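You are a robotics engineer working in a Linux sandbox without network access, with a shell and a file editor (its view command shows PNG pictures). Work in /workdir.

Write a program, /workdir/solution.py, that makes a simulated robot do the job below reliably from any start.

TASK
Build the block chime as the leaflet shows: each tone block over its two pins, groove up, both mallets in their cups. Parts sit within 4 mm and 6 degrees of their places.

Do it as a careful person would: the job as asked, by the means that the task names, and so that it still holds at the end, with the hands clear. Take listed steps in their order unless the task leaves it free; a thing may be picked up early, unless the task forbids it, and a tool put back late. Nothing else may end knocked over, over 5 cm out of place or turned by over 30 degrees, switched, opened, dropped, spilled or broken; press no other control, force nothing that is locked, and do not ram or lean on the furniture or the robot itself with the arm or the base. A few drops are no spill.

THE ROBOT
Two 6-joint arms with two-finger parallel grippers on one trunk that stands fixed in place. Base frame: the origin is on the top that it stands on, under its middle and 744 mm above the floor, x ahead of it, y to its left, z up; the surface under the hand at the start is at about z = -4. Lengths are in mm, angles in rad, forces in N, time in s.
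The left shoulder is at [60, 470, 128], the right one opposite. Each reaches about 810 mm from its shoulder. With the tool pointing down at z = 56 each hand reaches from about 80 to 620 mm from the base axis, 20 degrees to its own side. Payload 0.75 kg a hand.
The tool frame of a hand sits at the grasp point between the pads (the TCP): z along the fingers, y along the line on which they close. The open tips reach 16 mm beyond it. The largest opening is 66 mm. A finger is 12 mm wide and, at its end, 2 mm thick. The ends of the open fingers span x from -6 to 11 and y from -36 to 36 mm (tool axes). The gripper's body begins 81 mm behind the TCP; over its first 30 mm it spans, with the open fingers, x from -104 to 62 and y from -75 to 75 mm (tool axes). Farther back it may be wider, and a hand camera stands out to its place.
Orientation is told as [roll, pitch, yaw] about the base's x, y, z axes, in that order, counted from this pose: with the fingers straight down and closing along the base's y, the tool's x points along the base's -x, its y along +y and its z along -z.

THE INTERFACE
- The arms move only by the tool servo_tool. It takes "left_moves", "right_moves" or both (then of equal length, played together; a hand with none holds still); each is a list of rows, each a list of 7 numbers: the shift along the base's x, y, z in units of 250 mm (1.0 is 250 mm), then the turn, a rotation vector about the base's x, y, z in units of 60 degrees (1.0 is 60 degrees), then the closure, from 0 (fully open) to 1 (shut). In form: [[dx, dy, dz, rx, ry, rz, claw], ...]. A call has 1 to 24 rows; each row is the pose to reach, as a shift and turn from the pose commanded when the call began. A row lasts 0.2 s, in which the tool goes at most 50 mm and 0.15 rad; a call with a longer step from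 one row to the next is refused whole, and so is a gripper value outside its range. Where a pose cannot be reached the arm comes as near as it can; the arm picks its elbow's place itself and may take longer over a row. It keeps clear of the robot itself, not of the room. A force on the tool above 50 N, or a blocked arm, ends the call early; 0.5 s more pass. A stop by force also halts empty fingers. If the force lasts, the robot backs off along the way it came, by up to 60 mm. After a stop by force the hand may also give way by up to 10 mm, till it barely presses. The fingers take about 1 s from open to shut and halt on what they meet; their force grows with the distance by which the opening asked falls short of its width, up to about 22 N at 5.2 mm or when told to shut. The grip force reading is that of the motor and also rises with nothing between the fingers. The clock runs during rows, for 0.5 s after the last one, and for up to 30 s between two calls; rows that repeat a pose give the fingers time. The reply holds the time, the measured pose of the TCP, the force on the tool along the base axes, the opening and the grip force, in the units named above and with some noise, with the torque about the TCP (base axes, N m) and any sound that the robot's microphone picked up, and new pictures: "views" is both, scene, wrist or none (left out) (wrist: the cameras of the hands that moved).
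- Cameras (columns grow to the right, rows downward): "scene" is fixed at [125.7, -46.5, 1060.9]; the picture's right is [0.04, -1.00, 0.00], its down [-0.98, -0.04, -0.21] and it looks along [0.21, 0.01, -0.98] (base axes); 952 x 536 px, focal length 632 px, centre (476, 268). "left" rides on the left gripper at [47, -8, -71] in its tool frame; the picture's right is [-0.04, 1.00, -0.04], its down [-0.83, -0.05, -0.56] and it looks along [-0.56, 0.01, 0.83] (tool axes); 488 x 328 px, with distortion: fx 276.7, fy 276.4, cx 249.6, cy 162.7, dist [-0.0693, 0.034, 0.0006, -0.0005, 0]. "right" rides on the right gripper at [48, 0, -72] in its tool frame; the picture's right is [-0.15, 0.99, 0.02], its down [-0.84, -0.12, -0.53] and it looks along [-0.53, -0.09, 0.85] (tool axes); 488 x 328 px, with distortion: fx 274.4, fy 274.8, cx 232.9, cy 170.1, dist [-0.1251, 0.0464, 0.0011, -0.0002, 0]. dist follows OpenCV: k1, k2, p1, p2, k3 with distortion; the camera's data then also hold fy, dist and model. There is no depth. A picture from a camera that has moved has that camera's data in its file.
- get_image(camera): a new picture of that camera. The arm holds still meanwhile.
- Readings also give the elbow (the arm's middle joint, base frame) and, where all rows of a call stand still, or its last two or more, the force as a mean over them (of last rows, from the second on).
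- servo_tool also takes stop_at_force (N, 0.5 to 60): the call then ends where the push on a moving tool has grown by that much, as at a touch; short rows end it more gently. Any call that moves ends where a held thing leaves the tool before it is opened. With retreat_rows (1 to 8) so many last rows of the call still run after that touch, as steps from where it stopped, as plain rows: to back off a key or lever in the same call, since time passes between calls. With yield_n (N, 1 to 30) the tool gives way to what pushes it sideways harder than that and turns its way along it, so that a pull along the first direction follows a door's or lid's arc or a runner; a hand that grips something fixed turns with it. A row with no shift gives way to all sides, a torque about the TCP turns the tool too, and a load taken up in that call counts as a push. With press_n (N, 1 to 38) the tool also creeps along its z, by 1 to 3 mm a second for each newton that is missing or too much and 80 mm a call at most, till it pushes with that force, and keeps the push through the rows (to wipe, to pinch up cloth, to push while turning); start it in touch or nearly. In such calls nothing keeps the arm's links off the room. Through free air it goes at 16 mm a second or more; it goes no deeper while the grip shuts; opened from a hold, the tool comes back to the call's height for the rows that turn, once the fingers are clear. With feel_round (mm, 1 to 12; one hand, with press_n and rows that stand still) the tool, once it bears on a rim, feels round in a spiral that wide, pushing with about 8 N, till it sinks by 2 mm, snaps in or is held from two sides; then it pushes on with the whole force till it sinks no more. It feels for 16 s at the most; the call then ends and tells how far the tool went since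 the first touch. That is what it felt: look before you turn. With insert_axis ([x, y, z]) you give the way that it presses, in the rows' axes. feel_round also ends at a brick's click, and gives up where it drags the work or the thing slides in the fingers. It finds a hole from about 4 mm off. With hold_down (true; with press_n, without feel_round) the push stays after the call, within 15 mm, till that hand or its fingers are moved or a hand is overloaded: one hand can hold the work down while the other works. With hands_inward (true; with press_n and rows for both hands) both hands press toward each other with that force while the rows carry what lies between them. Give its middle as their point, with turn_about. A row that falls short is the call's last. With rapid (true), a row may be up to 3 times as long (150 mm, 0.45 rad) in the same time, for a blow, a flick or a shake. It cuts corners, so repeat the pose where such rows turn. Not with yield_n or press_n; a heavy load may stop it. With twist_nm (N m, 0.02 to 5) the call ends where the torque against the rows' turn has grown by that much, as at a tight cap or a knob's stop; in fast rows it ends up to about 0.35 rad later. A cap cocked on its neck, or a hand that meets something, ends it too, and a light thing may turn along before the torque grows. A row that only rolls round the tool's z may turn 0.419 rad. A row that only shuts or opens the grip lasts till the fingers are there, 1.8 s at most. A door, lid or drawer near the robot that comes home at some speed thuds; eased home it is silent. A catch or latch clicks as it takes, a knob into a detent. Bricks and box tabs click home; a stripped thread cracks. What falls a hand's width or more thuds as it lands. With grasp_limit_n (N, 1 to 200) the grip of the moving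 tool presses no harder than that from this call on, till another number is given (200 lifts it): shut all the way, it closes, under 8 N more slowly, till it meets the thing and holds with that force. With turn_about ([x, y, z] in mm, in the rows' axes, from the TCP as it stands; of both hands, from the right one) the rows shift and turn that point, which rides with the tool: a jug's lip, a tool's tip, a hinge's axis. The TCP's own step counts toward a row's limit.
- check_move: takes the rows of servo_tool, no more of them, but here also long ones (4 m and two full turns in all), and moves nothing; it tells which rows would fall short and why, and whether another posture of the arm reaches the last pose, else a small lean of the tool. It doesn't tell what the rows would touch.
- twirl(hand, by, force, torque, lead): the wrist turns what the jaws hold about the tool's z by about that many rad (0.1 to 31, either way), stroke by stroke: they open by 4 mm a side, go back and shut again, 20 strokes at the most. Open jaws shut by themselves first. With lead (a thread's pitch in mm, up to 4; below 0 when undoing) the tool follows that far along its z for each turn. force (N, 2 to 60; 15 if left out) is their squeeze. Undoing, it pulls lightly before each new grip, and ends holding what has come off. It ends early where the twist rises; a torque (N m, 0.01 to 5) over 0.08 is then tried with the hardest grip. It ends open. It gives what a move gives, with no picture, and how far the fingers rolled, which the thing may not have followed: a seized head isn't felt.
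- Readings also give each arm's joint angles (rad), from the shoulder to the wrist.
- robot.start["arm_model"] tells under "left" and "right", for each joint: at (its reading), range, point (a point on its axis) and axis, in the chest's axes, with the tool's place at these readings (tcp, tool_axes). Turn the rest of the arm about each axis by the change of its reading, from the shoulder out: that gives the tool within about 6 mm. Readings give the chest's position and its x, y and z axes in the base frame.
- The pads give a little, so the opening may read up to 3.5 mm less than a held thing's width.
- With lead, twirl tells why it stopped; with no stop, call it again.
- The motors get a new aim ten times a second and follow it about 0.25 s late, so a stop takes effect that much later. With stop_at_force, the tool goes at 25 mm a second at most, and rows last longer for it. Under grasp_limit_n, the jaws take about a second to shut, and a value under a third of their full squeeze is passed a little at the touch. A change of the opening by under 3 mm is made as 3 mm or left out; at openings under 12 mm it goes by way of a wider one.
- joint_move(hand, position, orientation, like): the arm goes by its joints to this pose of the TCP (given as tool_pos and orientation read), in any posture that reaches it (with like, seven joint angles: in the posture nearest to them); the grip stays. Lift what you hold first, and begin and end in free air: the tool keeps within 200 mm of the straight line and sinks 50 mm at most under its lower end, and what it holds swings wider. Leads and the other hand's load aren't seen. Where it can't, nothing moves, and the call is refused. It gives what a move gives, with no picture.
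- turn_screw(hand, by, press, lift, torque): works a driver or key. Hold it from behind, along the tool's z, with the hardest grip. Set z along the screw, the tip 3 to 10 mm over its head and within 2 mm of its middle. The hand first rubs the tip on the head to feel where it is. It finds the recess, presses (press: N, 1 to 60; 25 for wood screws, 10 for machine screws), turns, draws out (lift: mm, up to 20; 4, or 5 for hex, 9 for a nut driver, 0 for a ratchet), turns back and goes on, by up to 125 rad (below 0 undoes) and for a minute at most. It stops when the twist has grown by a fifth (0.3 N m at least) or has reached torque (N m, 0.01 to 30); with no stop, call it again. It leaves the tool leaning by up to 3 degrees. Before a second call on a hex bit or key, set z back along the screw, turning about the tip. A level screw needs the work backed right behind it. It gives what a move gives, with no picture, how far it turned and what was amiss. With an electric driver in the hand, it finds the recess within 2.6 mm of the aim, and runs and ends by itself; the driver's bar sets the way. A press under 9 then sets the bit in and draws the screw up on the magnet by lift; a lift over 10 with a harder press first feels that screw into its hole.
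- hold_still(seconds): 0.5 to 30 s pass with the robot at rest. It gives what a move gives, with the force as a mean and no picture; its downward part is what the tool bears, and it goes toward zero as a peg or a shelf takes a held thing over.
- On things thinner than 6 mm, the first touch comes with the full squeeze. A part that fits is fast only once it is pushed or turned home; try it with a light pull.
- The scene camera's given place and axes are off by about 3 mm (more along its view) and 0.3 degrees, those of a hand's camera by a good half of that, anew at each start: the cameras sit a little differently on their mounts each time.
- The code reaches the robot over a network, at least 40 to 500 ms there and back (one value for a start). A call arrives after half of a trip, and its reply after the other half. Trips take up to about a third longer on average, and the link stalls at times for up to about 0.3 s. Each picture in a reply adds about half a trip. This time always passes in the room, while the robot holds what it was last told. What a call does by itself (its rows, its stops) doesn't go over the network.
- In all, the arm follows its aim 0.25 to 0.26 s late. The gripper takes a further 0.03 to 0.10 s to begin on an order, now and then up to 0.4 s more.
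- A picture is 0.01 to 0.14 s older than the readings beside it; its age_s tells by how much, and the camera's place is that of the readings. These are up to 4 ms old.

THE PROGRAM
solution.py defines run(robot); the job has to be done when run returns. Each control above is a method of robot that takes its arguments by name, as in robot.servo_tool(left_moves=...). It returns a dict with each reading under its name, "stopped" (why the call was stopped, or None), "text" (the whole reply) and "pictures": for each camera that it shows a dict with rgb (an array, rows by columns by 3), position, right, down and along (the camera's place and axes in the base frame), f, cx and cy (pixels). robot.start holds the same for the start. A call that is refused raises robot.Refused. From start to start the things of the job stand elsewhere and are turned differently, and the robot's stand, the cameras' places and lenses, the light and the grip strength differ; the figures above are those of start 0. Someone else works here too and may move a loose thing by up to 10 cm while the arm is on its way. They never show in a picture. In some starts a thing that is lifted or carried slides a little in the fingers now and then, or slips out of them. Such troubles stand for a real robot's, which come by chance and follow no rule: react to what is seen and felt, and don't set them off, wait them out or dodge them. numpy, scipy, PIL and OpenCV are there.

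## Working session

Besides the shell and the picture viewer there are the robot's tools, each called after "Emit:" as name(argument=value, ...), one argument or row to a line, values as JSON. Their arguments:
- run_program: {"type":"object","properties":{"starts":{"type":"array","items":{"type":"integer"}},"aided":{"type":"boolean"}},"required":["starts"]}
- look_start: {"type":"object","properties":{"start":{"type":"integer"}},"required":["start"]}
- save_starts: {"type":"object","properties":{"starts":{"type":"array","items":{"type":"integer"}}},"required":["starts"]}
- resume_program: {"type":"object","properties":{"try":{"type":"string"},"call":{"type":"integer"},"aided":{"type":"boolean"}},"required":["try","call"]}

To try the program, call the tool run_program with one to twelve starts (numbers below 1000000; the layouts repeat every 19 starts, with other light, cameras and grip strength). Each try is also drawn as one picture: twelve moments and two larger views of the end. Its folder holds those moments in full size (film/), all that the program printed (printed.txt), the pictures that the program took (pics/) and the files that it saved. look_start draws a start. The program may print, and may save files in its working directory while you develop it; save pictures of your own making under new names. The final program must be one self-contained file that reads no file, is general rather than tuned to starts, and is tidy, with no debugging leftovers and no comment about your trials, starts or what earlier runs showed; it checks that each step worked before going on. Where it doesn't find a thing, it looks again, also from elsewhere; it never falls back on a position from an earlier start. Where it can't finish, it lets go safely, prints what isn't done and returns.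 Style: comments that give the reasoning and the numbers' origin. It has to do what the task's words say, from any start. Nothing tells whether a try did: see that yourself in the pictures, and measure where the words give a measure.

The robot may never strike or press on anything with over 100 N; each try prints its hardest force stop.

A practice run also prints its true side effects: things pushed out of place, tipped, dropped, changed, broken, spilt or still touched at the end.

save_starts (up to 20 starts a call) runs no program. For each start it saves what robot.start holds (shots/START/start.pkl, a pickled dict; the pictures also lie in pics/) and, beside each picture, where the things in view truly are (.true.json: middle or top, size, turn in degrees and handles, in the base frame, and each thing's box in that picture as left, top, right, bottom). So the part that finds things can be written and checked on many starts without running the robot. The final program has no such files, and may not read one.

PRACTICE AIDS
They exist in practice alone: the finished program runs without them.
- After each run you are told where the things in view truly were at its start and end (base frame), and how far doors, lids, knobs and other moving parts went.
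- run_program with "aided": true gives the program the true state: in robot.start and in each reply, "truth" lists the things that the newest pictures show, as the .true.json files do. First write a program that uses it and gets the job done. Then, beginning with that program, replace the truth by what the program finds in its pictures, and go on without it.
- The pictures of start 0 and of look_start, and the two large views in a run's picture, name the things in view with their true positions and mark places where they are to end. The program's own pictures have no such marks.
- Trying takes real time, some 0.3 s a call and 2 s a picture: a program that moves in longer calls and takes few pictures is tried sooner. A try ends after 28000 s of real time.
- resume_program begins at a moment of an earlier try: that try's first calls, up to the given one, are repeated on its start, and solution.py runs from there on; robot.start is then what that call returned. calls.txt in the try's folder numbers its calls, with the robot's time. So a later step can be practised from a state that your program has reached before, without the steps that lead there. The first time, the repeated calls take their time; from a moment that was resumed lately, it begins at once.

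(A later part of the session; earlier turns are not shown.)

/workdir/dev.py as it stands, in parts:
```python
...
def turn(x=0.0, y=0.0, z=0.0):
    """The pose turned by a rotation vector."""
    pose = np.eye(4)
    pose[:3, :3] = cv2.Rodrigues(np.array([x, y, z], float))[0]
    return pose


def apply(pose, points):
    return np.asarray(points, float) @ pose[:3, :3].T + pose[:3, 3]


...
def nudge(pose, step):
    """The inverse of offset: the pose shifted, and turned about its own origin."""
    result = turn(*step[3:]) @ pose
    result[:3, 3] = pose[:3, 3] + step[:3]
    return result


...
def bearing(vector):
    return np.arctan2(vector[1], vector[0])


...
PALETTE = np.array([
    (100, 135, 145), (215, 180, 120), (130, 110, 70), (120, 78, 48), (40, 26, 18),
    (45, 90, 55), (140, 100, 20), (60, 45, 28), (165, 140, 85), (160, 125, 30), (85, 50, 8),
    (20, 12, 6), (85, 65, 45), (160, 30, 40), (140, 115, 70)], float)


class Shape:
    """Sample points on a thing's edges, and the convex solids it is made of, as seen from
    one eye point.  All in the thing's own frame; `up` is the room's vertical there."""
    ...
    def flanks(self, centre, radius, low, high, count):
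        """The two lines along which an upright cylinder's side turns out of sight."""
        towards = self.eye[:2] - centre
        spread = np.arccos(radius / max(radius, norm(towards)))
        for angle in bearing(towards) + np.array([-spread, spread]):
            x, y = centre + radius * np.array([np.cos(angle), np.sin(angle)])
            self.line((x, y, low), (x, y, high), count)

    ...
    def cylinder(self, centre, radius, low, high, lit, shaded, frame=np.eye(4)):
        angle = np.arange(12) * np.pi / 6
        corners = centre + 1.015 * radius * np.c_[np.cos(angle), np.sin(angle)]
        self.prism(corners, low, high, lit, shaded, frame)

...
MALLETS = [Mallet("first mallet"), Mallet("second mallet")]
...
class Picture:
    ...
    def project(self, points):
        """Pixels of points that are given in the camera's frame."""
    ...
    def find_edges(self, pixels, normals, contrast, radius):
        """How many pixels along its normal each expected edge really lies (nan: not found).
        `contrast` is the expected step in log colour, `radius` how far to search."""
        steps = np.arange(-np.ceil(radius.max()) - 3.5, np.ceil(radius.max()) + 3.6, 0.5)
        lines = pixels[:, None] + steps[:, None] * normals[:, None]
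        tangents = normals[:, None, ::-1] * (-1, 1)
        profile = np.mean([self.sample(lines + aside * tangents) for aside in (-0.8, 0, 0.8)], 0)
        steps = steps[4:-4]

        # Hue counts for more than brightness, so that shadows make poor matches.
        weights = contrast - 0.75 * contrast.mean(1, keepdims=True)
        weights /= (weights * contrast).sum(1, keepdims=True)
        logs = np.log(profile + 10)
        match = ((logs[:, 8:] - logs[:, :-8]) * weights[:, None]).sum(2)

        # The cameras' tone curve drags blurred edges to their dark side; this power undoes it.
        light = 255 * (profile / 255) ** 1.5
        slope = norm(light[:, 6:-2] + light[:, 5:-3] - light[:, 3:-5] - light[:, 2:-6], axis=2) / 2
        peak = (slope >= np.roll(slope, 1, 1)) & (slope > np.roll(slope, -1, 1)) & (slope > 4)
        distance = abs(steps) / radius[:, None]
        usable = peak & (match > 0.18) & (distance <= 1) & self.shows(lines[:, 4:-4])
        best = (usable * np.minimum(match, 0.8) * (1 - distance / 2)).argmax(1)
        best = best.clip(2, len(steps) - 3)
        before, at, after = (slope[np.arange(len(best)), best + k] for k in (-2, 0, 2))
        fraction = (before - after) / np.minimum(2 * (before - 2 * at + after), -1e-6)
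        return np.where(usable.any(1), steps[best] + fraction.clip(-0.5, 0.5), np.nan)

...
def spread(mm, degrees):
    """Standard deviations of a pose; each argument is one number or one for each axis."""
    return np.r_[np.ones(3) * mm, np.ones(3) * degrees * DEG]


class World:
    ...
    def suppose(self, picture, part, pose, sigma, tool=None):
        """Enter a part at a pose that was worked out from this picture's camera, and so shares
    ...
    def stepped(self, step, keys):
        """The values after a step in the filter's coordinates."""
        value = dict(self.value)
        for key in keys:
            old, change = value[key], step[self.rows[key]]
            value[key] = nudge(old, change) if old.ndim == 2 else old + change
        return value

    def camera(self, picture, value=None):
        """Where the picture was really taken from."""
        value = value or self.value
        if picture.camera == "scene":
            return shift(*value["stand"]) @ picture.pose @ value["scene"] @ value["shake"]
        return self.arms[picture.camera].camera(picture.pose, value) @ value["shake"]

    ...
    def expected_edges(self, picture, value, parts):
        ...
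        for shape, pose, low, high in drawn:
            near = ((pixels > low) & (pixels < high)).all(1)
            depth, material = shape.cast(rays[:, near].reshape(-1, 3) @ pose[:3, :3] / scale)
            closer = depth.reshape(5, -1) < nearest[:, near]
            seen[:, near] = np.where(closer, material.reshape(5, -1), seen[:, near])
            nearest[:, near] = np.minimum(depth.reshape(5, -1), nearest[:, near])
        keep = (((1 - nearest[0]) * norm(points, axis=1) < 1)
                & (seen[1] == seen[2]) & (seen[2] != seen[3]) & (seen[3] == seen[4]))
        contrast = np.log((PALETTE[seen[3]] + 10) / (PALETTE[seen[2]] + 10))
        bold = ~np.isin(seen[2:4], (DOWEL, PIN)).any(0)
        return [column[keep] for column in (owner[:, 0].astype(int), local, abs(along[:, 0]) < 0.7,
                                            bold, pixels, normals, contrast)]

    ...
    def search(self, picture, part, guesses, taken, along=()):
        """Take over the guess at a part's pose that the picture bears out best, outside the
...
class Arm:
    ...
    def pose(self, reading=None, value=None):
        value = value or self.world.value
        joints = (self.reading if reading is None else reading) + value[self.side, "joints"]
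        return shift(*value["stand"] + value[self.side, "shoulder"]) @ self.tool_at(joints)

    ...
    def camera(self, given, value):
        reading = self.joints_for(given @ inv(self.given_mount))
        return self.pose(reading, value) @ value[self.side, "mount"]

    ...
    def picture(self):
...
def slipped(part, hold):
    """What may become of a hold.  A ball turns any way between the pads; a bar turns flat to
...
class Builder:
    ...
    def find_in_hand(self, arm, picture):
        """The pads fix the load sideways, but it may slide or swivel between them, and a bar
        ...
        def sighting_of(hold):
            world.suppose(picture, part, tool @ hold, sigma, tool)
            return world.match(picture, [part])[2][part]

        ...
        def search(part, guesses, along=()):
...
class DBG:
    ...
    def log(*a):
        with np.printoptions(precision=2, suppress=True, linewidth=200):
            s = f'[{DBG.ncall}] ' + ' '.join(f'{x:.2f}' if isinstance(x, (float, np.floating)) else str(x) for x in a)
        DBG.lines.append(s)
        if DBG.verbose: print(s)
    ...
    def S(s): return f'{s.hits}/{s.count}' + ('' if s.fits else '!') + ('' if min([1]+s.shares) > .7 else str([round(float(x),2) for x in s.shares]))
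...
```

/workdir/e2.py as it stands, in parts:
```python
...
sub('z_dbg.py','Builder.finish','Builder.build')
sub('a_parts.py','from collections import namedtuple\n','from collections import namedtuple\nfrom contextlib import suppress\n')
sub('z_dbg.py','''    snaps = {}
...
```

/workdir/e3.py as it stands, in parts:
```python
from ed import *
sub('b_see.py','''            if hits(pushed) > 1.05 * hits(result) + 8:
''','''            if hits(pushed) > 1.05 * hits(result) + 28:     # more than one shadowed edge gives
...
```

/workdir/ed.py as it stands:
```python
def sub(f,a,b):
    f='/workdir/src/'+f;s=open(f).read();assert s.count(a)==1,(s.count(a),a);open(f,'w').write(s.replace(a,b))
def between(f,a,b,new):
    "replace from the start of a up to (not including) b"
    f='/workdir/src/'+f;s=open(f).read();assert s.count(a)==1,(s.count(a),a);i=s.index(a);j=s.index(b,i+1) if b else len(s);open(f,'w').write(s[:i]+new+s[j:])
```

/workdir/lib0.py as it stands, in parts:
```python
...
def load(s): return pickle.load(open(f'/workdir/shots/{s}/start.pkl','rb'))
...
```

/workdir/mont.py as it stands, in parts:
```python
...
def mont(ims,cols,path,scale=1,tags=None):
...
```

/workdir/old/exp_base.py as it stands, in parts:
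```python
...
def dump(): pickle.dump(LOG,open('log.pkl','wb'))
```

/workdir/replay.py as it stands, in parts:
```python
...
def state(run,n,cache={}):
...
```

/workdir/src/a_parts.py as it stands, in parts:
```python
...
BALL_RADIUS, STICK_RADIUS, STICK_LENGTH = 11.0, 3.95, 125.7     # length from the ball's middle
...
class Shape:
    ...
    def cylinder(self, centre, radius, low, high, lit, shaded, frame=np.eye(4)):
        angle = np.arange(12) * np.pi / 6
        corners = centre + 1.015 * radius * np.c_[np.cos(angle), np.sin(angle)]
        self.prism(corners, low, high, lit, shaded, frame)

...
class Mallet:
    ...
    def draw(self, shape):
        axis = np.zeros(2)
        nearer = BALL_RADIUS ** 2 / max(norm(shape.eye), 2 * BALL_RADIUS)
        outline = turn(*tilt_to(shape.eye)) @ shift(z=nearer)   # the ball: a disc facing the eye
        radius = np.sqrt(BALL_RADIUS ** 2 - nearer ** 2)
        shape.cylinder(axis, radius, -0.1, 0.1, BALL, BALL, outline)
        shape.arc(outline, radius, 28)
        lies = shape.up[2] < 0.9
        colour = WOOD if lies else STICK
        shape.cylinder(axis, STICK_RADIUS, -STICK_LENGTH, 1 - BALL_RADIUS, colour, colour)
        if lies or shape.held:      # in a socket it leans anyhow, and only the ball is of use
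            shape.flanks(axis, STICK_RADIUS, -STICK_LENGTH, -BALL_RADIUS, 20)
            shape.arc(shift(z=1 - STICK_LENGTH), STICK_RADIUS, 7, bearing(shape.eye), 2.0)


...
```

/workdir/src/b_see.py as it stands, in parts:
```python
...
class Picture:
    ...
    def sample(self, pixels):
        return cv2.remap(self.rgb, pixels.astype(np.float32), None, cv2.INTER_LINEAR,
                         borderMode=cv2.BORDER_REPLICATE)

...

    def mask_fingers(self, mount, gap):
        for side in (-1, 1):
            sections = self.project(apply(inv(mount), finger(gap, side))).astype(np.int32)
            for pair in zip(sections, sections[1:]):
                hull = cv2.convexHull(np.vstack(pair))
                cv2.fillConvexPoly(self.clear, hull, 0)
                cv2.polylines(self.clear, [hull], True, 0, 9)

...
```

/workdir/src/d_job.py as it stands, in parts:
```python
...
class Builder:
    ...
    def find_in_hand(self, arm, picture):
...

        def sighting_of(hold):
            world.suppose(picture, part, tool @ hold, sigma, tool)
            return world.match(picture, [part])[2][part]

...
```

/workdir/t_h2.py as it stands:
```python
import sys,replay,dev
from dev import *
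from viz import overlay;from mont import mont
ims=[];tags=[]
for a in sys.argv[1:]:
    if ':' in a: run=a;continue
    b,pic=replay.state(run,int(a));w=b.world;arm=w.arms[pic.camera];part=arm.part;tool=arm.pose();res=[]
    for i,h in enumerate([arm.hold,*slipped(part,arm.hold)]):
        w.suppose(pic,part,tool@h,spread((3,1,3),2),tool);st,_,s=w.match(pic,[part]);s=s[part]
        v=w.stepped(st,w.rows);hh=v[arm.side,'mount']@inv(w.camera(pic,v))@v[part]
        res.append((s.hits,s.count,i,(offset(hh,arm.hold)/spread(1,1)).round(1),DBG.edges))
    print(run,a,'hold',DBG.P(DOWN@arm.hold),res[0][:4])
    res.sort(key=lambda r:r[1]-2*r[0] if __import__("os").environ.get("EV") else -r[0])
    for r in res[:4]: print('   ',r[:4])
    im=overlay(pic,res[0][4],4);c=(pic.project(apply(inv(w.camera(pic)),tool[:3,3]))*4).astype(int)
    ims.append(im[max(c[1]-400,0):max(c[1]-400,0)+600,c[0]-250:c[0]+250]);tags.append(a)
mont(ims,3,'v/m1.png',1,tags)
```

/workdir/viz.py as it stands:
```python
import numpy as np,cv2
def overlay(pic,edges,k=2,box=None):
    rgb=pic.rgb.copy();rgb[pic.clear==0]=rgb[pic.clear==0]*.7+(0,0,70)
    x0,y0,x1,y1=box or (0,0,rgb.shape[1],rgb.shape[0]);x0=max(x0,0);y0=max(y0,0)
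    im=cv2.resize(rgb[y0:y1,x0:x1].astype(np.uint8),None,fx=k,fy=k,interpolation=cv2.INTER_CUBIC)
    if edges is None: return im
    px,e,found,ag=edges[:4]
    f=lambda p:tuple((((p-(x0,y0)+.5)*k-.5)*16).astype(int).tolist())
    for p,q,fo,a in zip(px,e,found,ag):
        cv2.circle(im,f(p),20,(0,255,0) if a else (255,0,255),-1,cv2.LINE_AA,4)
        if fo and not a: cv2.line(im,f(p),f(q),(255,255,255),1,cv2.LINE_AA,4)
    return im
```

View /workdir/v/m1.png

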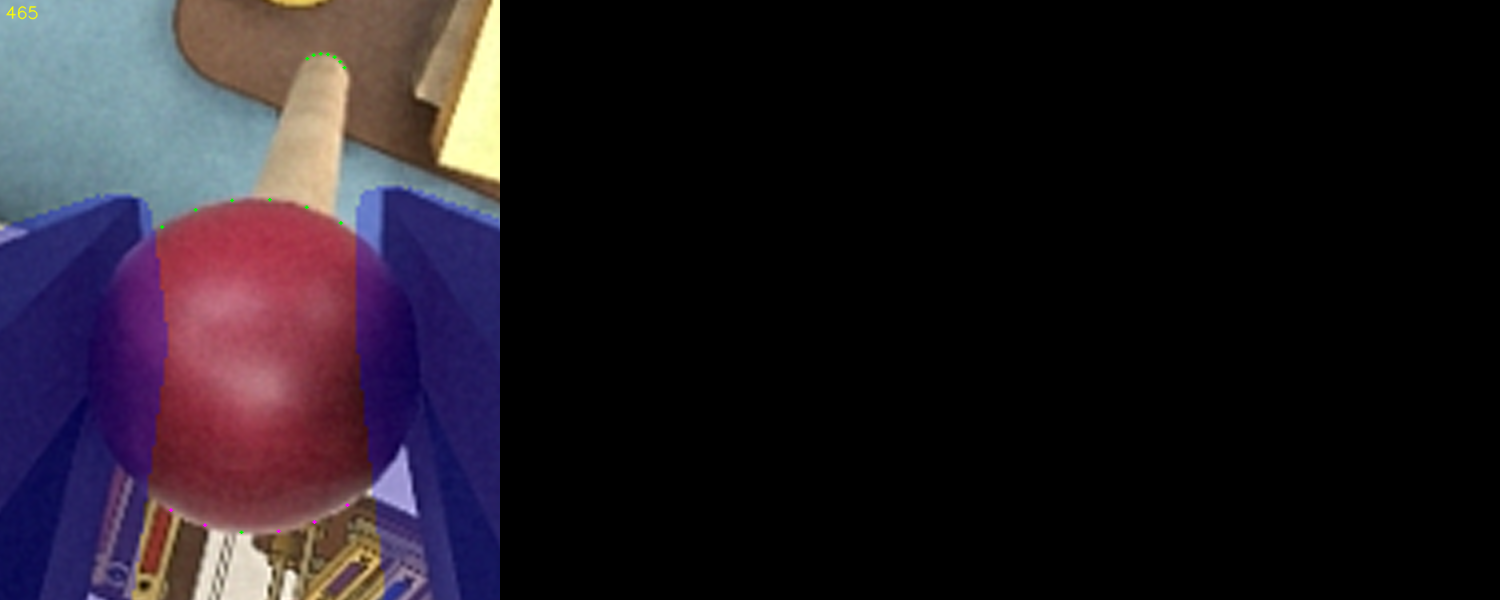

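```bash
cd /workdir && export OMP_NUM_THREADS=1; cp dev.py dev_old.py; python - <<'E'
from ed import *
sub('a_parts.py','''    (20, 12, 6), (85, 65, 45), (160, 30, 40), (140, 115, 70)], float)
''','''    (20, 12, 6), (85, 65, 45), (160, 30, 40), (140, 115, 70)], float)
# Two looks for each material: where the board's varnish glares, a stick is the darker one.
LOOKS = np.stack([PALETTE, PALETTE], axis=1)
LOOKS[STICK, 1] = (105, 81, 34)
''')
sub('a_parts.py','''        angle = np.arange(12) * np.pi / 6
        corners = centre''','''        """Twelve-sided, and turned so that no corner hides its flanks."""
        angle = bearing(self.eye[:2] - centre) + (np.arange(12) + 0.5) * np.pi / 6
        corners = centre''')
sub('b_see.py','''        `contrast` is the expected step in log colour, `radius` how far to search."""''','''        `contrast` lists its likely steps in log colour, `radius` is how far to search."""''')
sub('b_see.py','''        weights = contrast - 0.75 * contrast.mean(1, keepdims=True)
        weights /= (weights * contrast).sum(1, keepdims=True)
        logs = np.log(profile + 10)
        match = ((logs[:, 8:] - logs[:, :-8]) * weights[:, None]).sum(2)
''','''        weights = contrast - 0.75 * contrast.mean(2, keepdims=True)
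        weights /= (weights * contrast).sum(2, keepdims=True)
        logs = np.log(profile + 10)
        match = ((logs[:, 8:] - logs[:, :-8]) @ weights.swapaxes(1, 2)).max(2)
''')
sub('b_see.py','''np.log((PALETTE[seen[3]] + 10) / (PALETTE[seen[2]] + 10))''','''np.log((LOOKS[seen[3]] + 10) / (LOOKS[seen[2]] + 10))''')
E
python build.py dev; EV=1 python t_h2.py 031:225 438 563 031:219 465 | grep -A1 hold; cat > t_h3.py <<'E'
import sys,glob,re,importlib,replay
import dev,dev_old
from dev import np,norm
out=[]
for d in sorted(sum((glob.glob(f'runs/{r}_*') for r in sys.argv[1:]),[])):
    run=d[5:].replace('_start',':')
    ns=[int(l[1:l.index(']')]) for l in open(d+'/log.txt') if ' hold (' in l]
    snaps=None
    for n in ns:
        row=[]
        for m in (dev_old,dev):
            sys.modules['dev']=m
            b,pic=replay.state(run,n);w=b.world;arm=w.arms[pic.camera];part=arm.part
            if part not in m.MALLETS: break
            tool=arm.pose();rng=np.random.default_rng(n)
            w.suppose(pic,part,tool@m.nudge(arm.hold,m.spread(0,(*rng.normal(0,1.5,2),0))),m.spread((3,1,3),2),tool);st,_,s=w.match(pic,[part]);s=s[part]
            v=w.stepped(st,w.rows);hh=v[arm.side,'mount']@m.inv(w.camera(pic,v))@v[part]
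            row+=[s.hits,s.count,norm((m.apply(hh,part.feet)-m.apply(arm.hold,part.feet))[0])]
        if row:
            out.append(row)
            if row[5]>1.5 or row[3]<.65*row[4]: print(run,n,np.round(row,1))
    replay.state.__defaults__[0].clear()
out=np.array(out);print(len(out),out.mean(0).round(2),(out[:,2]>1.5).sum(),(out[:,5]>1.5).sum())
E
(python t_h3.py 030 > o1.txt 2>&1 &); python t_h3.py 031; sleep 10; cat o1.txt
```

```text
031:225 438 hold (-1.0,-0.6,-4.2 y0.2 t8.1) (9, 19, 0, array([ 0.1,  0.5, -1.9,  0. ,  0. ,  0. ]))
    (18, 20, 50, array([ 0. ,  0.6, -1.8,  5.9, -1.9, -0.1]))
--
031:225 563 hold (-1.1,0.3,-2.0 y1.1 t12.1) (17, 18, 0, array([ 0.3, -0.1, -1.2,  0.9, -0.5,  0. ]))
    (17, 18, 0, array([ 0.3, -0.1, -1.2,  0.9, -0.5,  0. ]))
--
031:219 465 hold (-1.0,0.2,-3.5 y-0.1 t7.9) (10, 17, 0, array([-0.4, -0.1,  0.7,  0.9,  0.4,  0.1]))
    (11, 17, 39, array([  0.2,  -0.1,  -0.8,   0.3, -12.8,   0.1]))
031:218 593 [25.  27.   3.9 40.  41.   2.2]
031:218 624 [30.  34.   0.  45.  47.   1.8]
031:218 629 [25.  27.   0.7 39.  40.   1.8]
031:219 494 [28.  45.   0.1 31.  56.   1.2]
031:219 497 [27.  50.   3.3 28.  51.   3.1]
031:219 532 [20.  23.   1.3  7.   8.   1.8]
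031:220 475 [38.  40.   0.2 11.  13.   2.2]
031:220 505 [47.  49.   0.1 11.  18.   6.6]
031:220 509 [36.  45.   1.1  6.  11.   3.7]
031:221 427 [47.  48.   0.5 13.  19.   5.8]
031:221 430 [45. 51.  0. 11. 19. 12.]
031:221 438 [40.  41.   0.3  9.   9.   5.7]
031:221 464 [40. 50.  6. 41. 51.  6.]
031:221 467 [45.  49.   0.1 17.  18.   2.7]
031:221 472 [50.  52.   0.3 38.  46.   2.5]
031:221 484 [40.  44.   1.6 40.  44.   1.5]
031:222 542 [35.  36.   0.1 13.  19.   4.9]
031:222 555 [29.  29.   1.8 13.  13.   4.8]
031:222 584 [22.  32.   3.6 14.  16.   2.4]
031:222 598 [22.  27.   5.1 11.  13.   5.5]
031:224 476 [23.  26.   5.1 10.  11.   5.4]
031:224 512 [25.  25.   3.1  9.   9.   3.1]
031:225 465 [16.  16.   2.6 16.  16.   2.6]
031:225 469 [13.  16.   3.3 13.  16.   3.3]
031:225 473 [16.  16.   2.7 16.  16.   2.7]
031:225 476 [16.  16.   5.2 16.  16.   5.2]
031:225 490 [17.  23.   5.5 17.  23.   5.5]
031:225 494 [17.  22.   4.1 16.  22.   4. ]
031:225 509 [16.  16.   3.7 16.  16.   3.7]
031:225 511 [15.  27.   2.5 15.  16.   2.5]
031:225 605 [49.  55.   5.3 50.  54.   5.3]
031:225 681 [30.  41.   0.1  9.   9.   5.9]
031:225 683 [32.  40.   0.7  9.   9.   7.6]
031:226 539 [27.  28.   3.7 12.  13.   3.7]
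031:226 574 [25.  32.   3.9 34.  46.   3.3]
031:227 777 [27.  28.   1.1 12.  13.   2.9]
031:227 811 [28.  28.   3.3 11.  11.   3.5]
81 [33.67 37.4   1.25 27.02 30.21  2.04] 23 36
030:209 663 [45.  49.   0.4 11.  18.   5.1]
030:209 669 [43.  49.   0.2 10.  17.   8.2]
030:209 671 [36.  40.   0.1  7.  10.   3.2]
030:209 704 [34.  39.   0.2  8.  12.   3.3]
030:211 469 [22.  25.   3.   9.  10.   3.3]
030:211 497 [36.  39.   0.1 14.  20.   3.9]
030:211 500 [25.  31.   3.   9.  13.   3.7]
030:212 449 [29.  34.   2.6 12.  16.   2.5]
030:212 455 [10.  11.   4.3 10.  11.   4.3]
030:212 481 [26.  30.   3.8 11.  18.   9.1]
030:213 483 [41.  43.   0.2 13.  17.   7. ]
030:213 489 [31.  35.   0.8  9.  10.   3.6]
030:213 516 [40.  44.   0.1 12.  15.   4.1]
030:213 523 [33.  39.   0.5 10.  12.   6.4]
030:214 483 [35.  44.   3.5 10.  11.   7.9]
030:214 520 [36.  41.   0.1 11.  14.   1.7]
030:214 555 [29.  32.   0.6 10.  11.   4.9]
030:215 507 [32.  34.   0.1 46.  48.   3.6]
030:215 510 [23.  25.   2.3  9.  11.   3.6]
030:215 542 [22.  26.   0.7  8.  11.   5.4]
030:216 482 [23.  24.   2.1 11.  12.   2.4]
030:216 508 [47.  53.   0.3 15.  18.   4.4]
030:216 515 [42.  45.   0.8 10.  12.   5.5]
030:217 495 [34.  35.   0.  13.  17.   4.1]
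030:217 497 [32.  33.   0.  12.  17.   5.1]
030:217 505 [25.  25.   5.  11.  11.   5.9]
030:217 537 [28.  48.   7.7 10.  14.   9.5]
030:217 541 [38.  41.   0.1  9.  17.   7.5]
030:217 545 [43.  45.   0.1  9.  12.   3.8]
030:217 547 [40.  44.   4.8 38.  47.   3.7]
030:217 549 [41.  44.   2.6 11.  13.   2.6]
030:217 553 [44. 48.  0. 12. 18.  5.]
67 [36.27 39.55  0.82 16.79 19.52  2.49] 12 32
```

```bash
cd /workdir && export OMP_NUM_THREADS=1; python - <<'E'
from ed import *
sub('a_parts.py','''        """Twelve-sided, and turned so that no corner hides its flanks."""
        angle = bearing(self.eye[:2] - centre) + (np.arange(12) + 0.5) * np.pi / 6
''','''        angle = np.arange(12) * np.pi / 6
''')
sub('a_parts.py','''        shape.cylinder(axis, STICK_RADIUS, -STICK_LENGTH, 1 - BALL_RADIUS, colour, colour)
''','''        # A little thin, or seen end-on the solid's corners would hide the stick's flanks.
        shape.cylinder(axis, 0.98 * STICK_RADIUS, -STICK_LENGTH, 1 - BALL_RADIUS, colour, colour)
''')
E
python build.py dev; EV=1 python t_h2.py 031:225 438 563 031:219 465 | grep -A1 hold; (python t_h3.py 030 > o1.txt 2>&1 &); python t_h3.py 031; sleep 10; cat o1.txt
```

```text
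031:225 438 hold (-1.0,-0.6,-4.2 y0.2 t8.1) (17, 50, 0, array([ 0.1,  0.6, -2. , -1.4, -0.1, -0.2]))
    (40, 50, 50, array([ 0.1,  0.6, -1.9,  5.8, -1.9, -0.1]))
--
031:225 563 hold (-1.1,0.3,-2.0 y1.1 t12.1) (40, 48, 0, array([ 0.3, -0.1, -1.2,  1.4, -0.2,  0.2]))
    (40, 48, 0, array([ 0.3, -0.1, -1.2,  1.4, -0.2,  0.2]))
--
031:219 465 hold (-1.0,0.2,-3.5 y-0.1 t7.9) (43, 48, 0, array([ 0.4, -0. , -1.1, -2.1, -2.1, -0.3]))
    (43, 48, 0, array([ 0.4, -0. , -1.1, -2.1, -2.1, -0.3]))
031:218 593 [25.  27.   3.9 40.  42.   2.2]
031:218 624 [30.  34.   0.  45.  47.   1.8]
031:218 629 [25.  27.   0.7 39.  39.   1.8]
031:219 494 [28.  45.   0.1 31.  55.   1.1]
031:219 497 [27.  50.   3.3 27.  50.   3.2]
031:220 472 [47. 49.  0. 44. 46.  3.]
031:221 430 [45.  51.   0.  14.  51.  10.9]
031:221 464 [40. 50.  6. 40. 50.  6.]
031:221 467 [45.  49.   0.1 45.  48.   2.4]
031:221 484 [40.  44.   1.6 39.  44.   1.5]
031:222 598 [22.  27.   5.1 37.  43.   2.1]
031:225 465 [16.  16.   2.6 16.  16.   2.6]
031:225 469 [13.  16.   3.3 13.  16.   3.3]
031:225 473 [16.  16.   2.7 16.  16.   2.7]
031:225 476 [16.  16.   5.2 16.  16.   5.2]
031:225 490 [17.  23.   5.5 22.  37.   7.1]
031:225 494 [17.  22.   4.1 15.  22.   2.4]
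031:225 509 [16.  16.   3.7 22.  32.   3.9]
031:225 511 [15.  27.   2.5 21.  37.   3.3]
031:225 513 [16.  20.   0.8 26.  41.   2.6]
031:225 533 [16.  16.   0.8 21.  32.   2.8]
031:225 605 [49.  55.   5.3 49.  55.   5.3]
031:225 619 [46.  56.   6.8 48.  54.   1.8]
031:226 574 [25.  32.   3.9 31.  43.   3.2]
81 [33.67 37.4   1.25 41.12 45.51  1.3 ] 23 23
030:211 469 [22.  25.   3.  37.  40.   1.6]
030:212 449 [29.  34.   2.6 45.  50.   2.7]
030:212 455 [10.  11.   4.3 34.  41.   2. ]
030:212 481 [26.  30.   3.8 46.  49.   3.7]
030:212 488 [21.  25.   0.7 33.  40.   1.8]
030:213 483 [41.  43.   0.2 42.  44.   1.8]
030:214 483 [35.  44.   3.5 35.  45.   3.1]
030:214 513 [44.  47.   0.1 44.  47.   1.6]
030:215 507 [32.  34.   0.1 46.  49.   3.6]
030:215 510 [23.  25.   2.3 39.  41.   1.5]
030:216 482 [23.  24.   2.1 40.  42.   2.1]
030:217 537 [28.  48.   7.7 29.  48.   7.8]
030:217 547 [40.  44.   4.8 38.  47.   3.5]
030:217 549 [41.  44.   2.6 41.  48.   2.6]
67 [36.27 39.55  0.82 43.43 47.13  0.81] 12 14
```

```bash
cd /workdir && export OMP_NUM_THREADS=1; cat > t_h4.py <<'E'
import sys,replay,dev
from dev import *
from viz import overlay;from mont import mont
ims=[];tags=[]
for a in sys.argv[1:]:
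    if ':' in a: run=a;continue
    n=int(a)
    for k in (0,1):
        b,pic=replay.state(run,n);w=b.world;arm=w.arms[pic.camera];part=arm.part;tool=arm.pose();rng=np.random.default_rng(n)
        w.suppose(pic,part,tool@nudge(arm.hold,k*spread(0,(*rng.normal(0,1.5,2),0))),spread((3,1,3),2),tool);st,_,s=w.match(pic,[part]);s=s[part]
        im=overlay(pic,DBG.edges,5);c=(pic.project(apply(inv(w.camera(pic))@tool@arm.hold,part.feet[0]))*5).astype(int)
        y=max(c[1]-120,0);ims.append(im[y:y+330,c[0]-140:c[0]+140]);tags.append(a+' '+DBG.S(s))
mont(ims,6,'v/m1.png',1,tags)
E
python t_h4.py 031:221 464 030:217 537 031:225 605 030:212 481 030:215 507 031:225 476
```

```text
(no output)
```

View /workdir/v/m1.png

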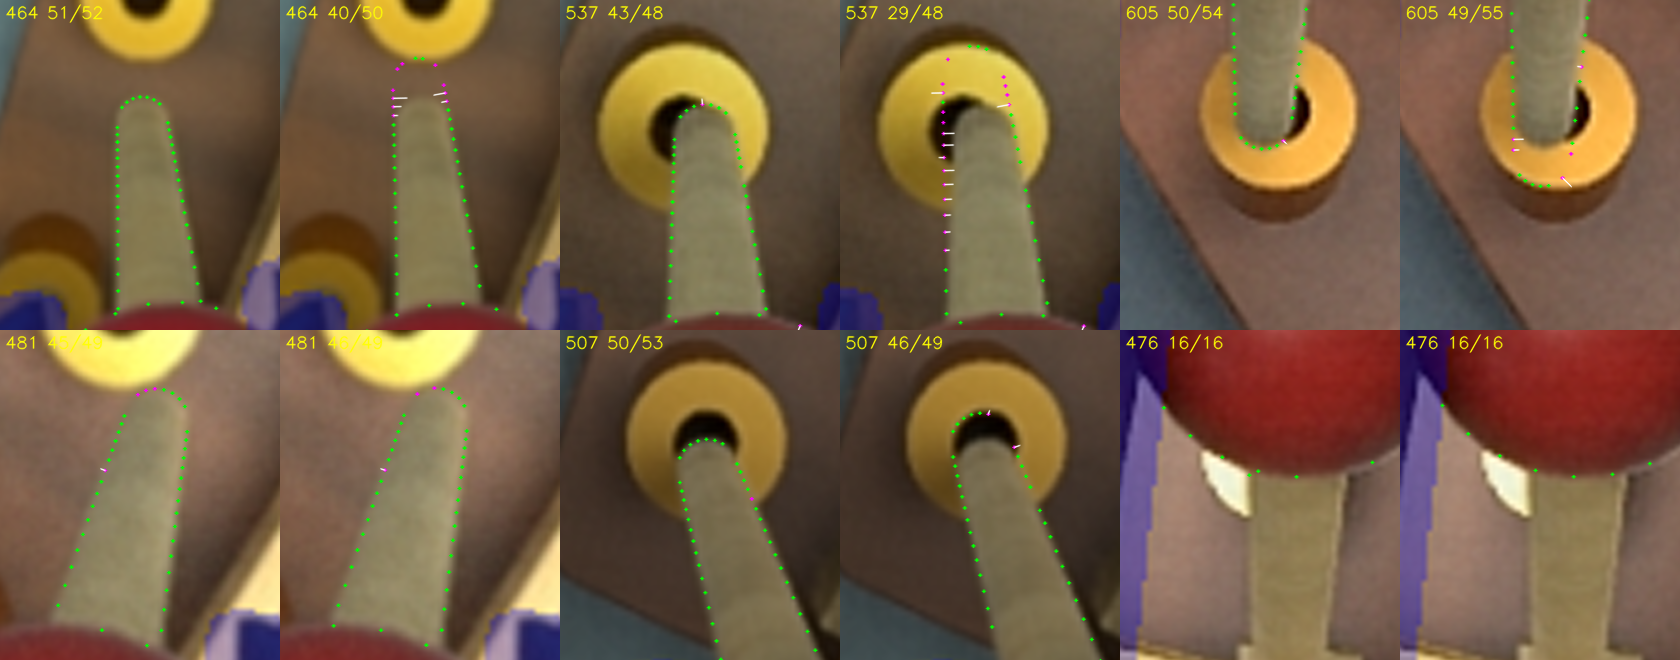

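```bash
cd /workdir && export OMP_NUM_THREADS=1; python - <<'E'
from ed import *
between('d_job.py','''        sighting = sighting_of(arm.hold)
        if not sighting.confirmed''','''            world.suppose(picture, part, tool @ arm.hold, sigma, tool)
            raise''','''        def best_of(holds):
            return sighting_of(max(holds, key=lambda hold: sighting_of(hold).evidence))

        # A stick's end is easily taken for a cup's rim, so several swivels are weighed.  The
        # ball alone gives up to 16 edges, and they say nothing of the stick.
        swivels, least = ((0, -2, 2, -4, 4), 20) if part in MALLETS else ((0,), 15)
        sighting = best_of(nudge(arm.hold, spread(0, (0, swivel, 0))) for swivel in swivels)
        if not sighting.fits or sighting.hits < least or sighting.share < 0.6:
            DBG.log('   in hand?', DBG.S(sighting))  #DBG
            sighting = best_of([arm.hold, *slipped(part, arm.hold)])
            DBG.log('   in hand:', DBG.S(sighting))  #DBG
        if sighting.hits < least or sighting.share < 0.6:
''')
E
python build.py dev; cat > t_h3.py <<'E'
import sys,glob,re,replay,dev,pickle
from dev import *
from viz import overlay
out=[];ims=[]
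for d in sorted(sum((glob.glob(f'runs/{r}_*') for r in sys.argv[1:]),[])):
    run=d[5:].replace('_start',':')
    for n in [int(l[1:l.index(']')]) for l in open(d+'/log.txt') if ' hold (' in l]:
        tips=[];row=[]
        for k in (0,1):
            b,pic=replay.state(run,n);w=b.world;arm=w.arms[pic.camera];part=arm.part
            if part not in MALLETS: break
            tool=arm.pose();rng=np.random.default_rng(n);old=arm.hold
            arm.hold=nudge(arm.hold,k*spread(0,(*rng.normal(0,1.5,2),0)));DBG.lines=[]
            try: b.find_in_hand(arm,pic)
            except Setback: DBG.lines.append('FAIL')
            st,_,s=w.match(pic,[part]);s=s[part]
            v=w.stepped(st,w.rows);hh=v[arm.side,'mount']@inv(w.camera(pic,v))@v[part];tips.append(apply(hh,part.feet)[0]);row+=[DBG.S(s)]+[l[4:].strip() for l in DBG.lines]
        if row:
            e=norm(tips[0]-tips[1]),norm(tips[0]-apply(old,part.feet)[0]);out.append(e)
            if max(e)>1.5 or 'FAIL' in DBG.lines:
                print(run,n,np.round(e,1),*row)
                im=overlay(pic,DBG.edges,4);c=(pic.project(apply(inv(w.camera(pic,v))@v[part],part.feet[0]*w.scale))*4).astype(int)
                y=min(max(c[1]-110,0),im.shape[0]-220);ims.append((f'{run[4:]} {n}',im[y:y+220,c[0]-100:c[0]+100]))
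    replay.state.__defaults__[0].clear()
out=np.array(out);print(len(out),out.mean(0).round(2),(out>1.5).sum(0));pickle.dump(ims,open(f'v/ims{sys.argv[1]}.pkl','wb'))
E
(python t_h3.py 030 > o1.txt 2>&1 &); python t_h3.py 031; sleep 10; cat o1.txt; python -c "
import pickle;from mont import mont
a=pickle.load(open('v/ims031.pkl','rb'))+pickle.load(open('v/ims030.pkl','rb'));mont([i for t,i in a],8,'v/m1.png',1,[t for t,i in a])"
```

```text
031:218 624 [0.  1.8] 46/47 46/48
031:218 629 [0.3 1.6] 39/39 40/40
031:219 494 [ 0.  13.1] 32/51 32/52
031:219 497 [24.  14.9] 30/46 in hand? 31/53 in hand: 30/46 34/55
031:220 505 [0.  2.1] 49/51 49/51
031:220 509 [2.4 1.2] 38/43 39/44
031:221 430 [4.1 4.2] 51/55 46/50 in hand? 27/50 in hand: 46/50
031:221 438 [3.4 0.6] 41/43 42/43
031:221 467 [0.  2.4] 46/48 45/48
031:221 484 [2.7 0.7] 42/46 40/45
031:222 555 [2.4 0.4] 47/47 45/46
031:225 465 [44.9  0.9] 20/20 38/53 in hand? 17/17 in hand: 38/53
031:225 469 [ 0.3 44.4] 41/50 in hand? 17/21 in hand: 41/50 41/50 in hand? 16/19 in hand: 41/50
031:225 473 [43.3 43.7] 41/55 in hand? 18/18 in hand: 41/55 22/22
031:225 476 [ 2.2 47.7] 44/59 in hand? 16/16 in hand: 44/59 39/51 in hand? 17/17 in hand: 39/51
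031:225 490 [ 0.1 56. ] 39/56 in hand? 18/18 in hand: 39/56 38/55 in hand? 16/16 in hand: 38/55
031:225 492 [ 0.1 57. ] 36/52 in hand? 18/18 in hand: 36/52 39/55 in hand? 18/18 in hand: 39/55
031:225 494 [ 0.1 55.6] 44/55 in hand? 17/17 in hand: 44/55 44/55 in hand? 15/16 in hand: 44/55
031:225 509 [56.3  6.6] 25/33 27/31 in hand? 18/20 in hand: 27/31
031:225 511 [6.6 2.4] 23/33 in hand? 18/18 in hand: 19/19  20/28
031:225 513 [10.9 11.2] 20/23 26/41 in hand? 18/21 in hand: 19/22 
031:225 533 [ 0.6 41.8] 32/46 in hand? 19/25 in hand: 32/46 32/44 in hand? 16/16 in hand: 32/44
031:225 634 [2.6 0.8] 45/48 46/50
031:225 729 [5.1 5.1] 47/58 47/59
031:225 742 [2.3 0.2] 43/50 44/48
031:226 535 [0.  2.9] 55/56 55/56
031:226 539 [1.5 0.2] 41/43 44/46
031:226 574 [1.1 1.6] 37/41 35/39
031:227 807 [2.3 0.7] 50/51 53/54
031:227 811 [2.3 1.5] 41/42 42/43
81 [2.82 5.47] [18 21]
030:209 663 [1.8 1.9] 49/54 47/50
030:209 669 [0.6 2. ] 48/51 47/50
030:209 704 [1.1 2.4] 37/43 38/43
030:211 469 [2.2 0.8] 39/39 37/40
030:212 449 [0.  2.7] 45/50 45/50
030:212 455 [0.2 3.3] 38/42 37/42
030:212 481 [0.1 3.7] 45/48 46/49
030:212 488 [0.4 3. ] 36/43 37/43
030:213 483 [1.9 0.1] 41/42 42/43
030:213 489 [2.9 2. ] 38/40 34/35
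030:213 519 [0.3 3.8] 47/48 46/48
030:214 513 [0.5 1.8] 44/47 44/47
030:214 520 [0.4 2.2] 39/44 39/44
030:215 510 [0.4 1.9] 39/42 39/41
030:215 539 [2.9 2.8] 45/51 45/48
030:216 482 [1.2 3.4] 46/48 40/42
030:217 485 [2.1 0.1] 44/48 44/46
030:217 565 [1.4 1.5] 50/51 47/51
030:217 567 [0.  2.6] 43/46 43/46
030:217 570 [0.1 3.5] 41/43 41/43
67 [0.4  0.86] [ 6 17]
```

View /workdir/v/m1.png

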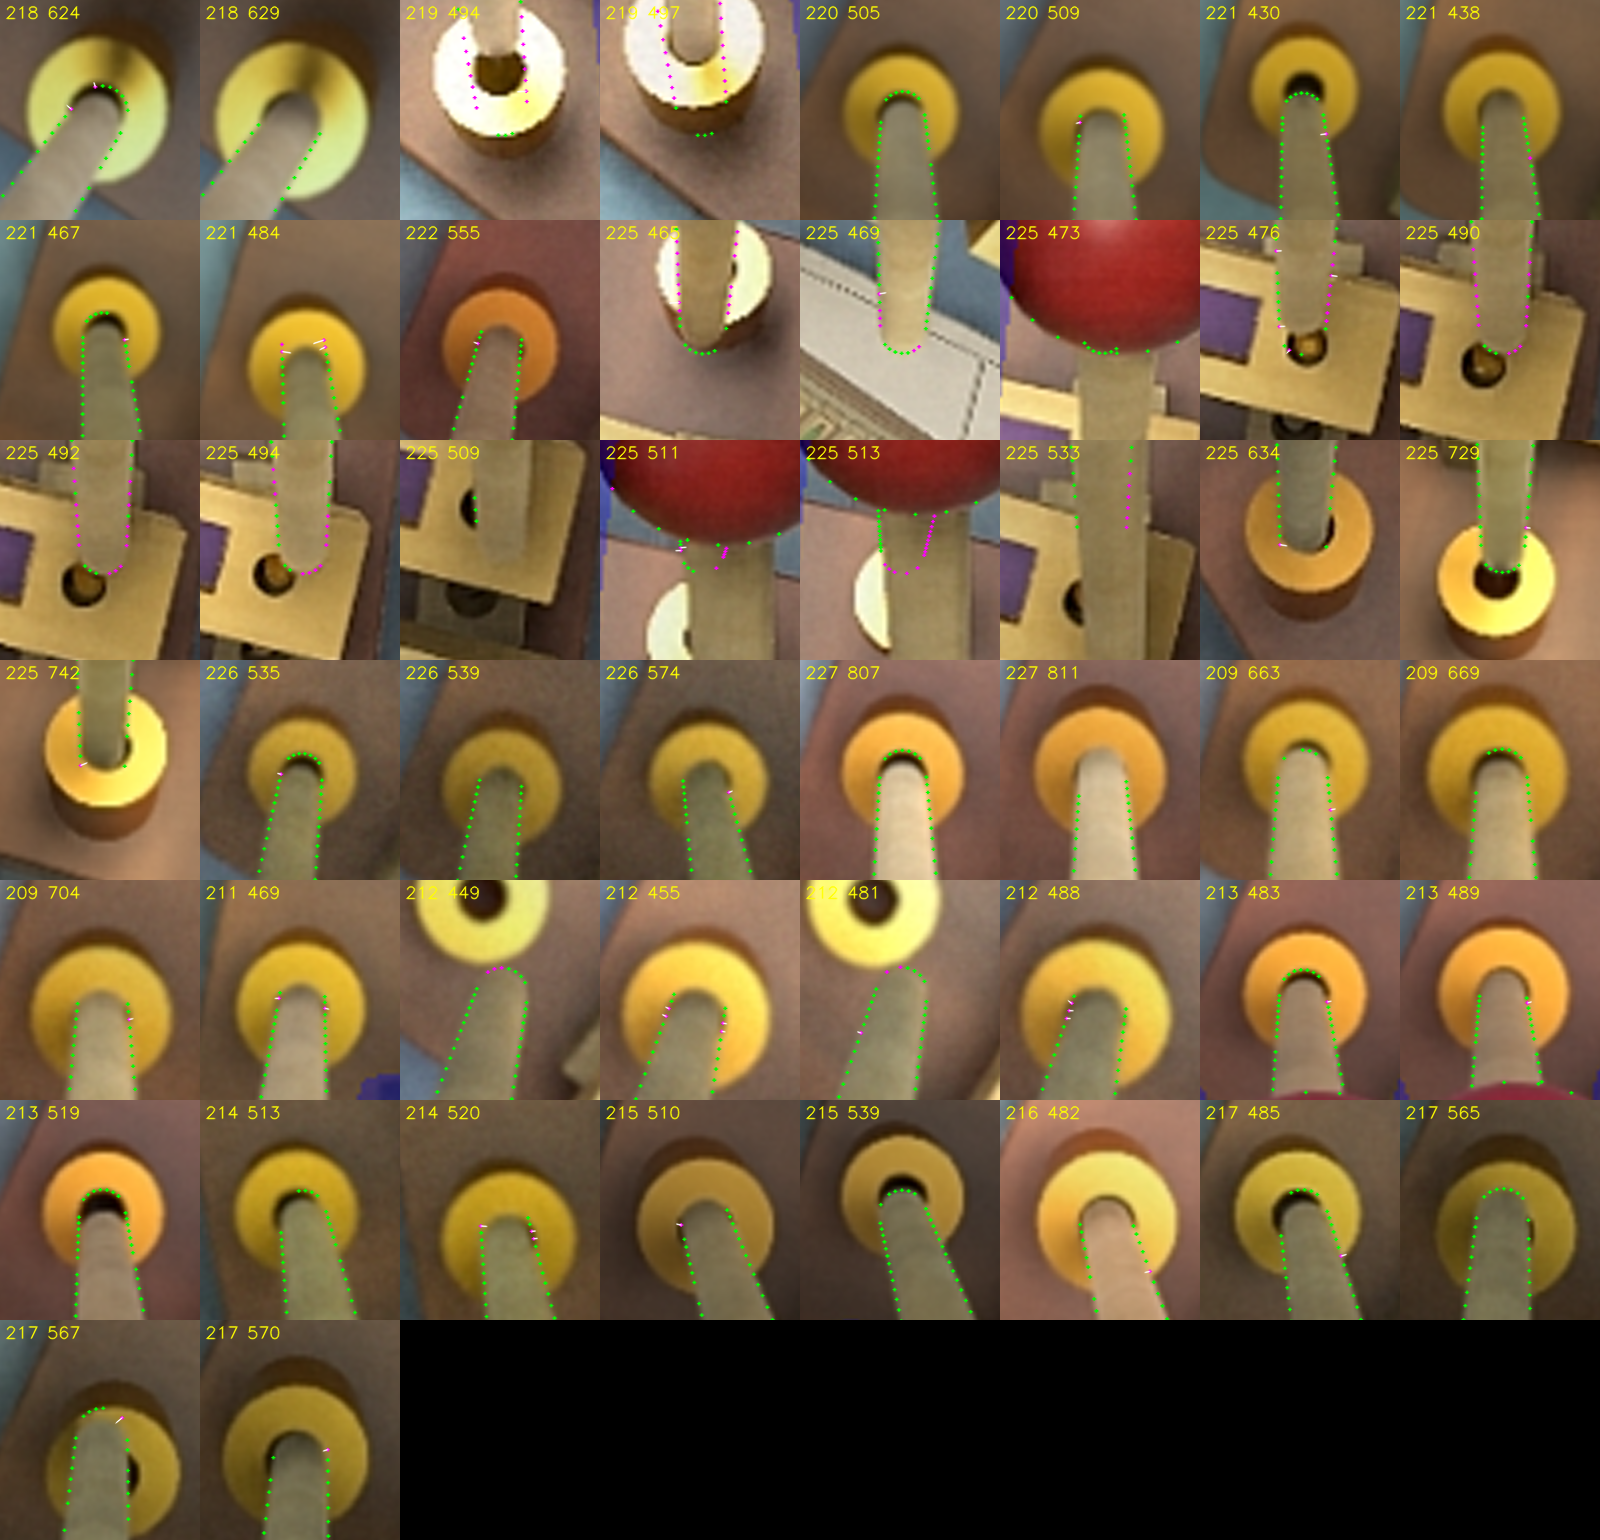

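```bash
cd /workdir && export OMP_NUM_THREADS=1; python - <<'E'
from ed import *
between('d_job.py','''        def sighting_of(hold):''','''        # A stick's end is easily''','''        def weigh(hold):
            world.suppose(picture, part, tool @ hold, sigma, tool)
            step, _, sightings = world.match(picture, [part])
            value, merit = world.stepped(step, world.rows), sightings[part].evidence
            if part in MALLETS:
                pose = inv(world.camera(picture, value)) @ value[part]
                merit -= 30 * picture.stick_unevenness(pose, world.scale)
            return merit, sightings[part]

        def best_of(holds):
            return weigh(max(holds, key=lambda hold: weigh(hold)[0]))[1]

''')
sub('b_see.py','''    def mask_fingers(''','''    def stick_unevenness(self, pose, scale):
        """How far the colour strays along the last third of a mallet's stick, whose pose is in
        the camera's frame.  It is large if the stick really ends sooner."""
        facing = turn(z=bearing(inv(pose)[:, 3]))
        line = [[(0.7 * STICK_RADIUS, 0, -STICK_LENGTH * t) for t in np.linspace(0.67, 1, 20)]]
        logs = np.log(self.sample(self.project(apply(pose @ facing, np.array(line) * scale))) + 10)
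        return norm(logs[0] - np.median(logs[0], axis=0), axis=1).max()

    def mask_fingers(''')
E
python build.py dev; (python t_h3.py 030 > o1.txt 2>&1 &); python t_h3.py 031 | cut -c1-60; sleep 10; cat o1.txt; python -c "
import pickle;from mont import mont
a=pickle.load(open('v/ims031.pkl','rb'))+pickle.load(open('v/ims030.pkl','rb'));mont([i for t,i in a],9,'v/m1.png',.9,[t for t,i in a])"
```

```text
031:218 629 [0.3 1.6] 39/39 40/40
031:219 497 [ 9.5 14.9] 30/46 in hand? 25/49 in hand: 30/46 
031:221 438 [4.4 1.7] 41/44 42/43
031:221 484 [0.7 2.6] 39/44 40/45
031:224 476 [2.  1.7] 36/37 36/37
031:224 512 [0.5 2.1] 39/41 42/42
031:225 465 [2.9 0.9] 20/20 in hand? 16/16 in hand: 16/16  1
031:225 469 [ 0.3 44.4] 41/50 in hand? 13/16 in hand: 41/50 
031:225 473 [43.3 43.7] 41/55 in hand? 16/16 in hand: 41/55 
031:225 476 [ 0.2 42.1] 42/56 in hand? 15/15 in hand: 42/56 
031:225 490 [ 6.8 56. ] 39/56 in hand? 16/16 in hand: 39/56 
031:225 492 [ 0.1 57. ] 36/52 in hand? 16/16 in hand: 36/52 
031:225 494 [ 0.1 55.6] 44/55 in hand? 15/16 in hand: 44/55 
031:225 509 [0.3 6.6] 25/33 24/34
031:225 511 [3.8 6.3] 21/28 21/33
031:225 513 [0.1 5.9] 23/33 22/33
031:225 533 [50.  41.8] 32/46 in hand? 19/25 in hand: 32/46 
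031:225 634 [1.3 2.1] 44/48 45/49
031:225 683 [4.7 2.4] 38/41 39/39
031:225 726 [0.3 2.3] 42/51 43/52
031:225 742 [2.4 2.7] 44/52 41/51
031:226 539 [3.1 0.2] 41/43 40/45
031:226 574 [1.1 1.6] 37/41 35/39
81 [1.83 5.19] [11 21]
030:209 671 [0.1 1.5] 37/42 37/43
030:209 704 [1.1 2.4] 37/43 38/43
030:211 469 [2.2 0.8] 39/39 37/40
030:212 449 [0.1 2.7] 45/50 45/50
030:212 481 [0.1 3.7] 45/48 46/49
030:213 523 [1.6 0.4] 34/38 33/38
030:214 520 [0.2 1.5] 36/40 36/42
030:214 549 [7. 1.] 46/46 42/53
030:215 510 [2.2 1.9] 39/42 39/42
030:215 542 [0.2 2.2] 35/39 35/38
030:217 565 [2.2 1.5] 50/51 47/51
030:217 570 [0.2 1.6] 39/43 39/43
67 [0.39 0.59] [5 9]
```

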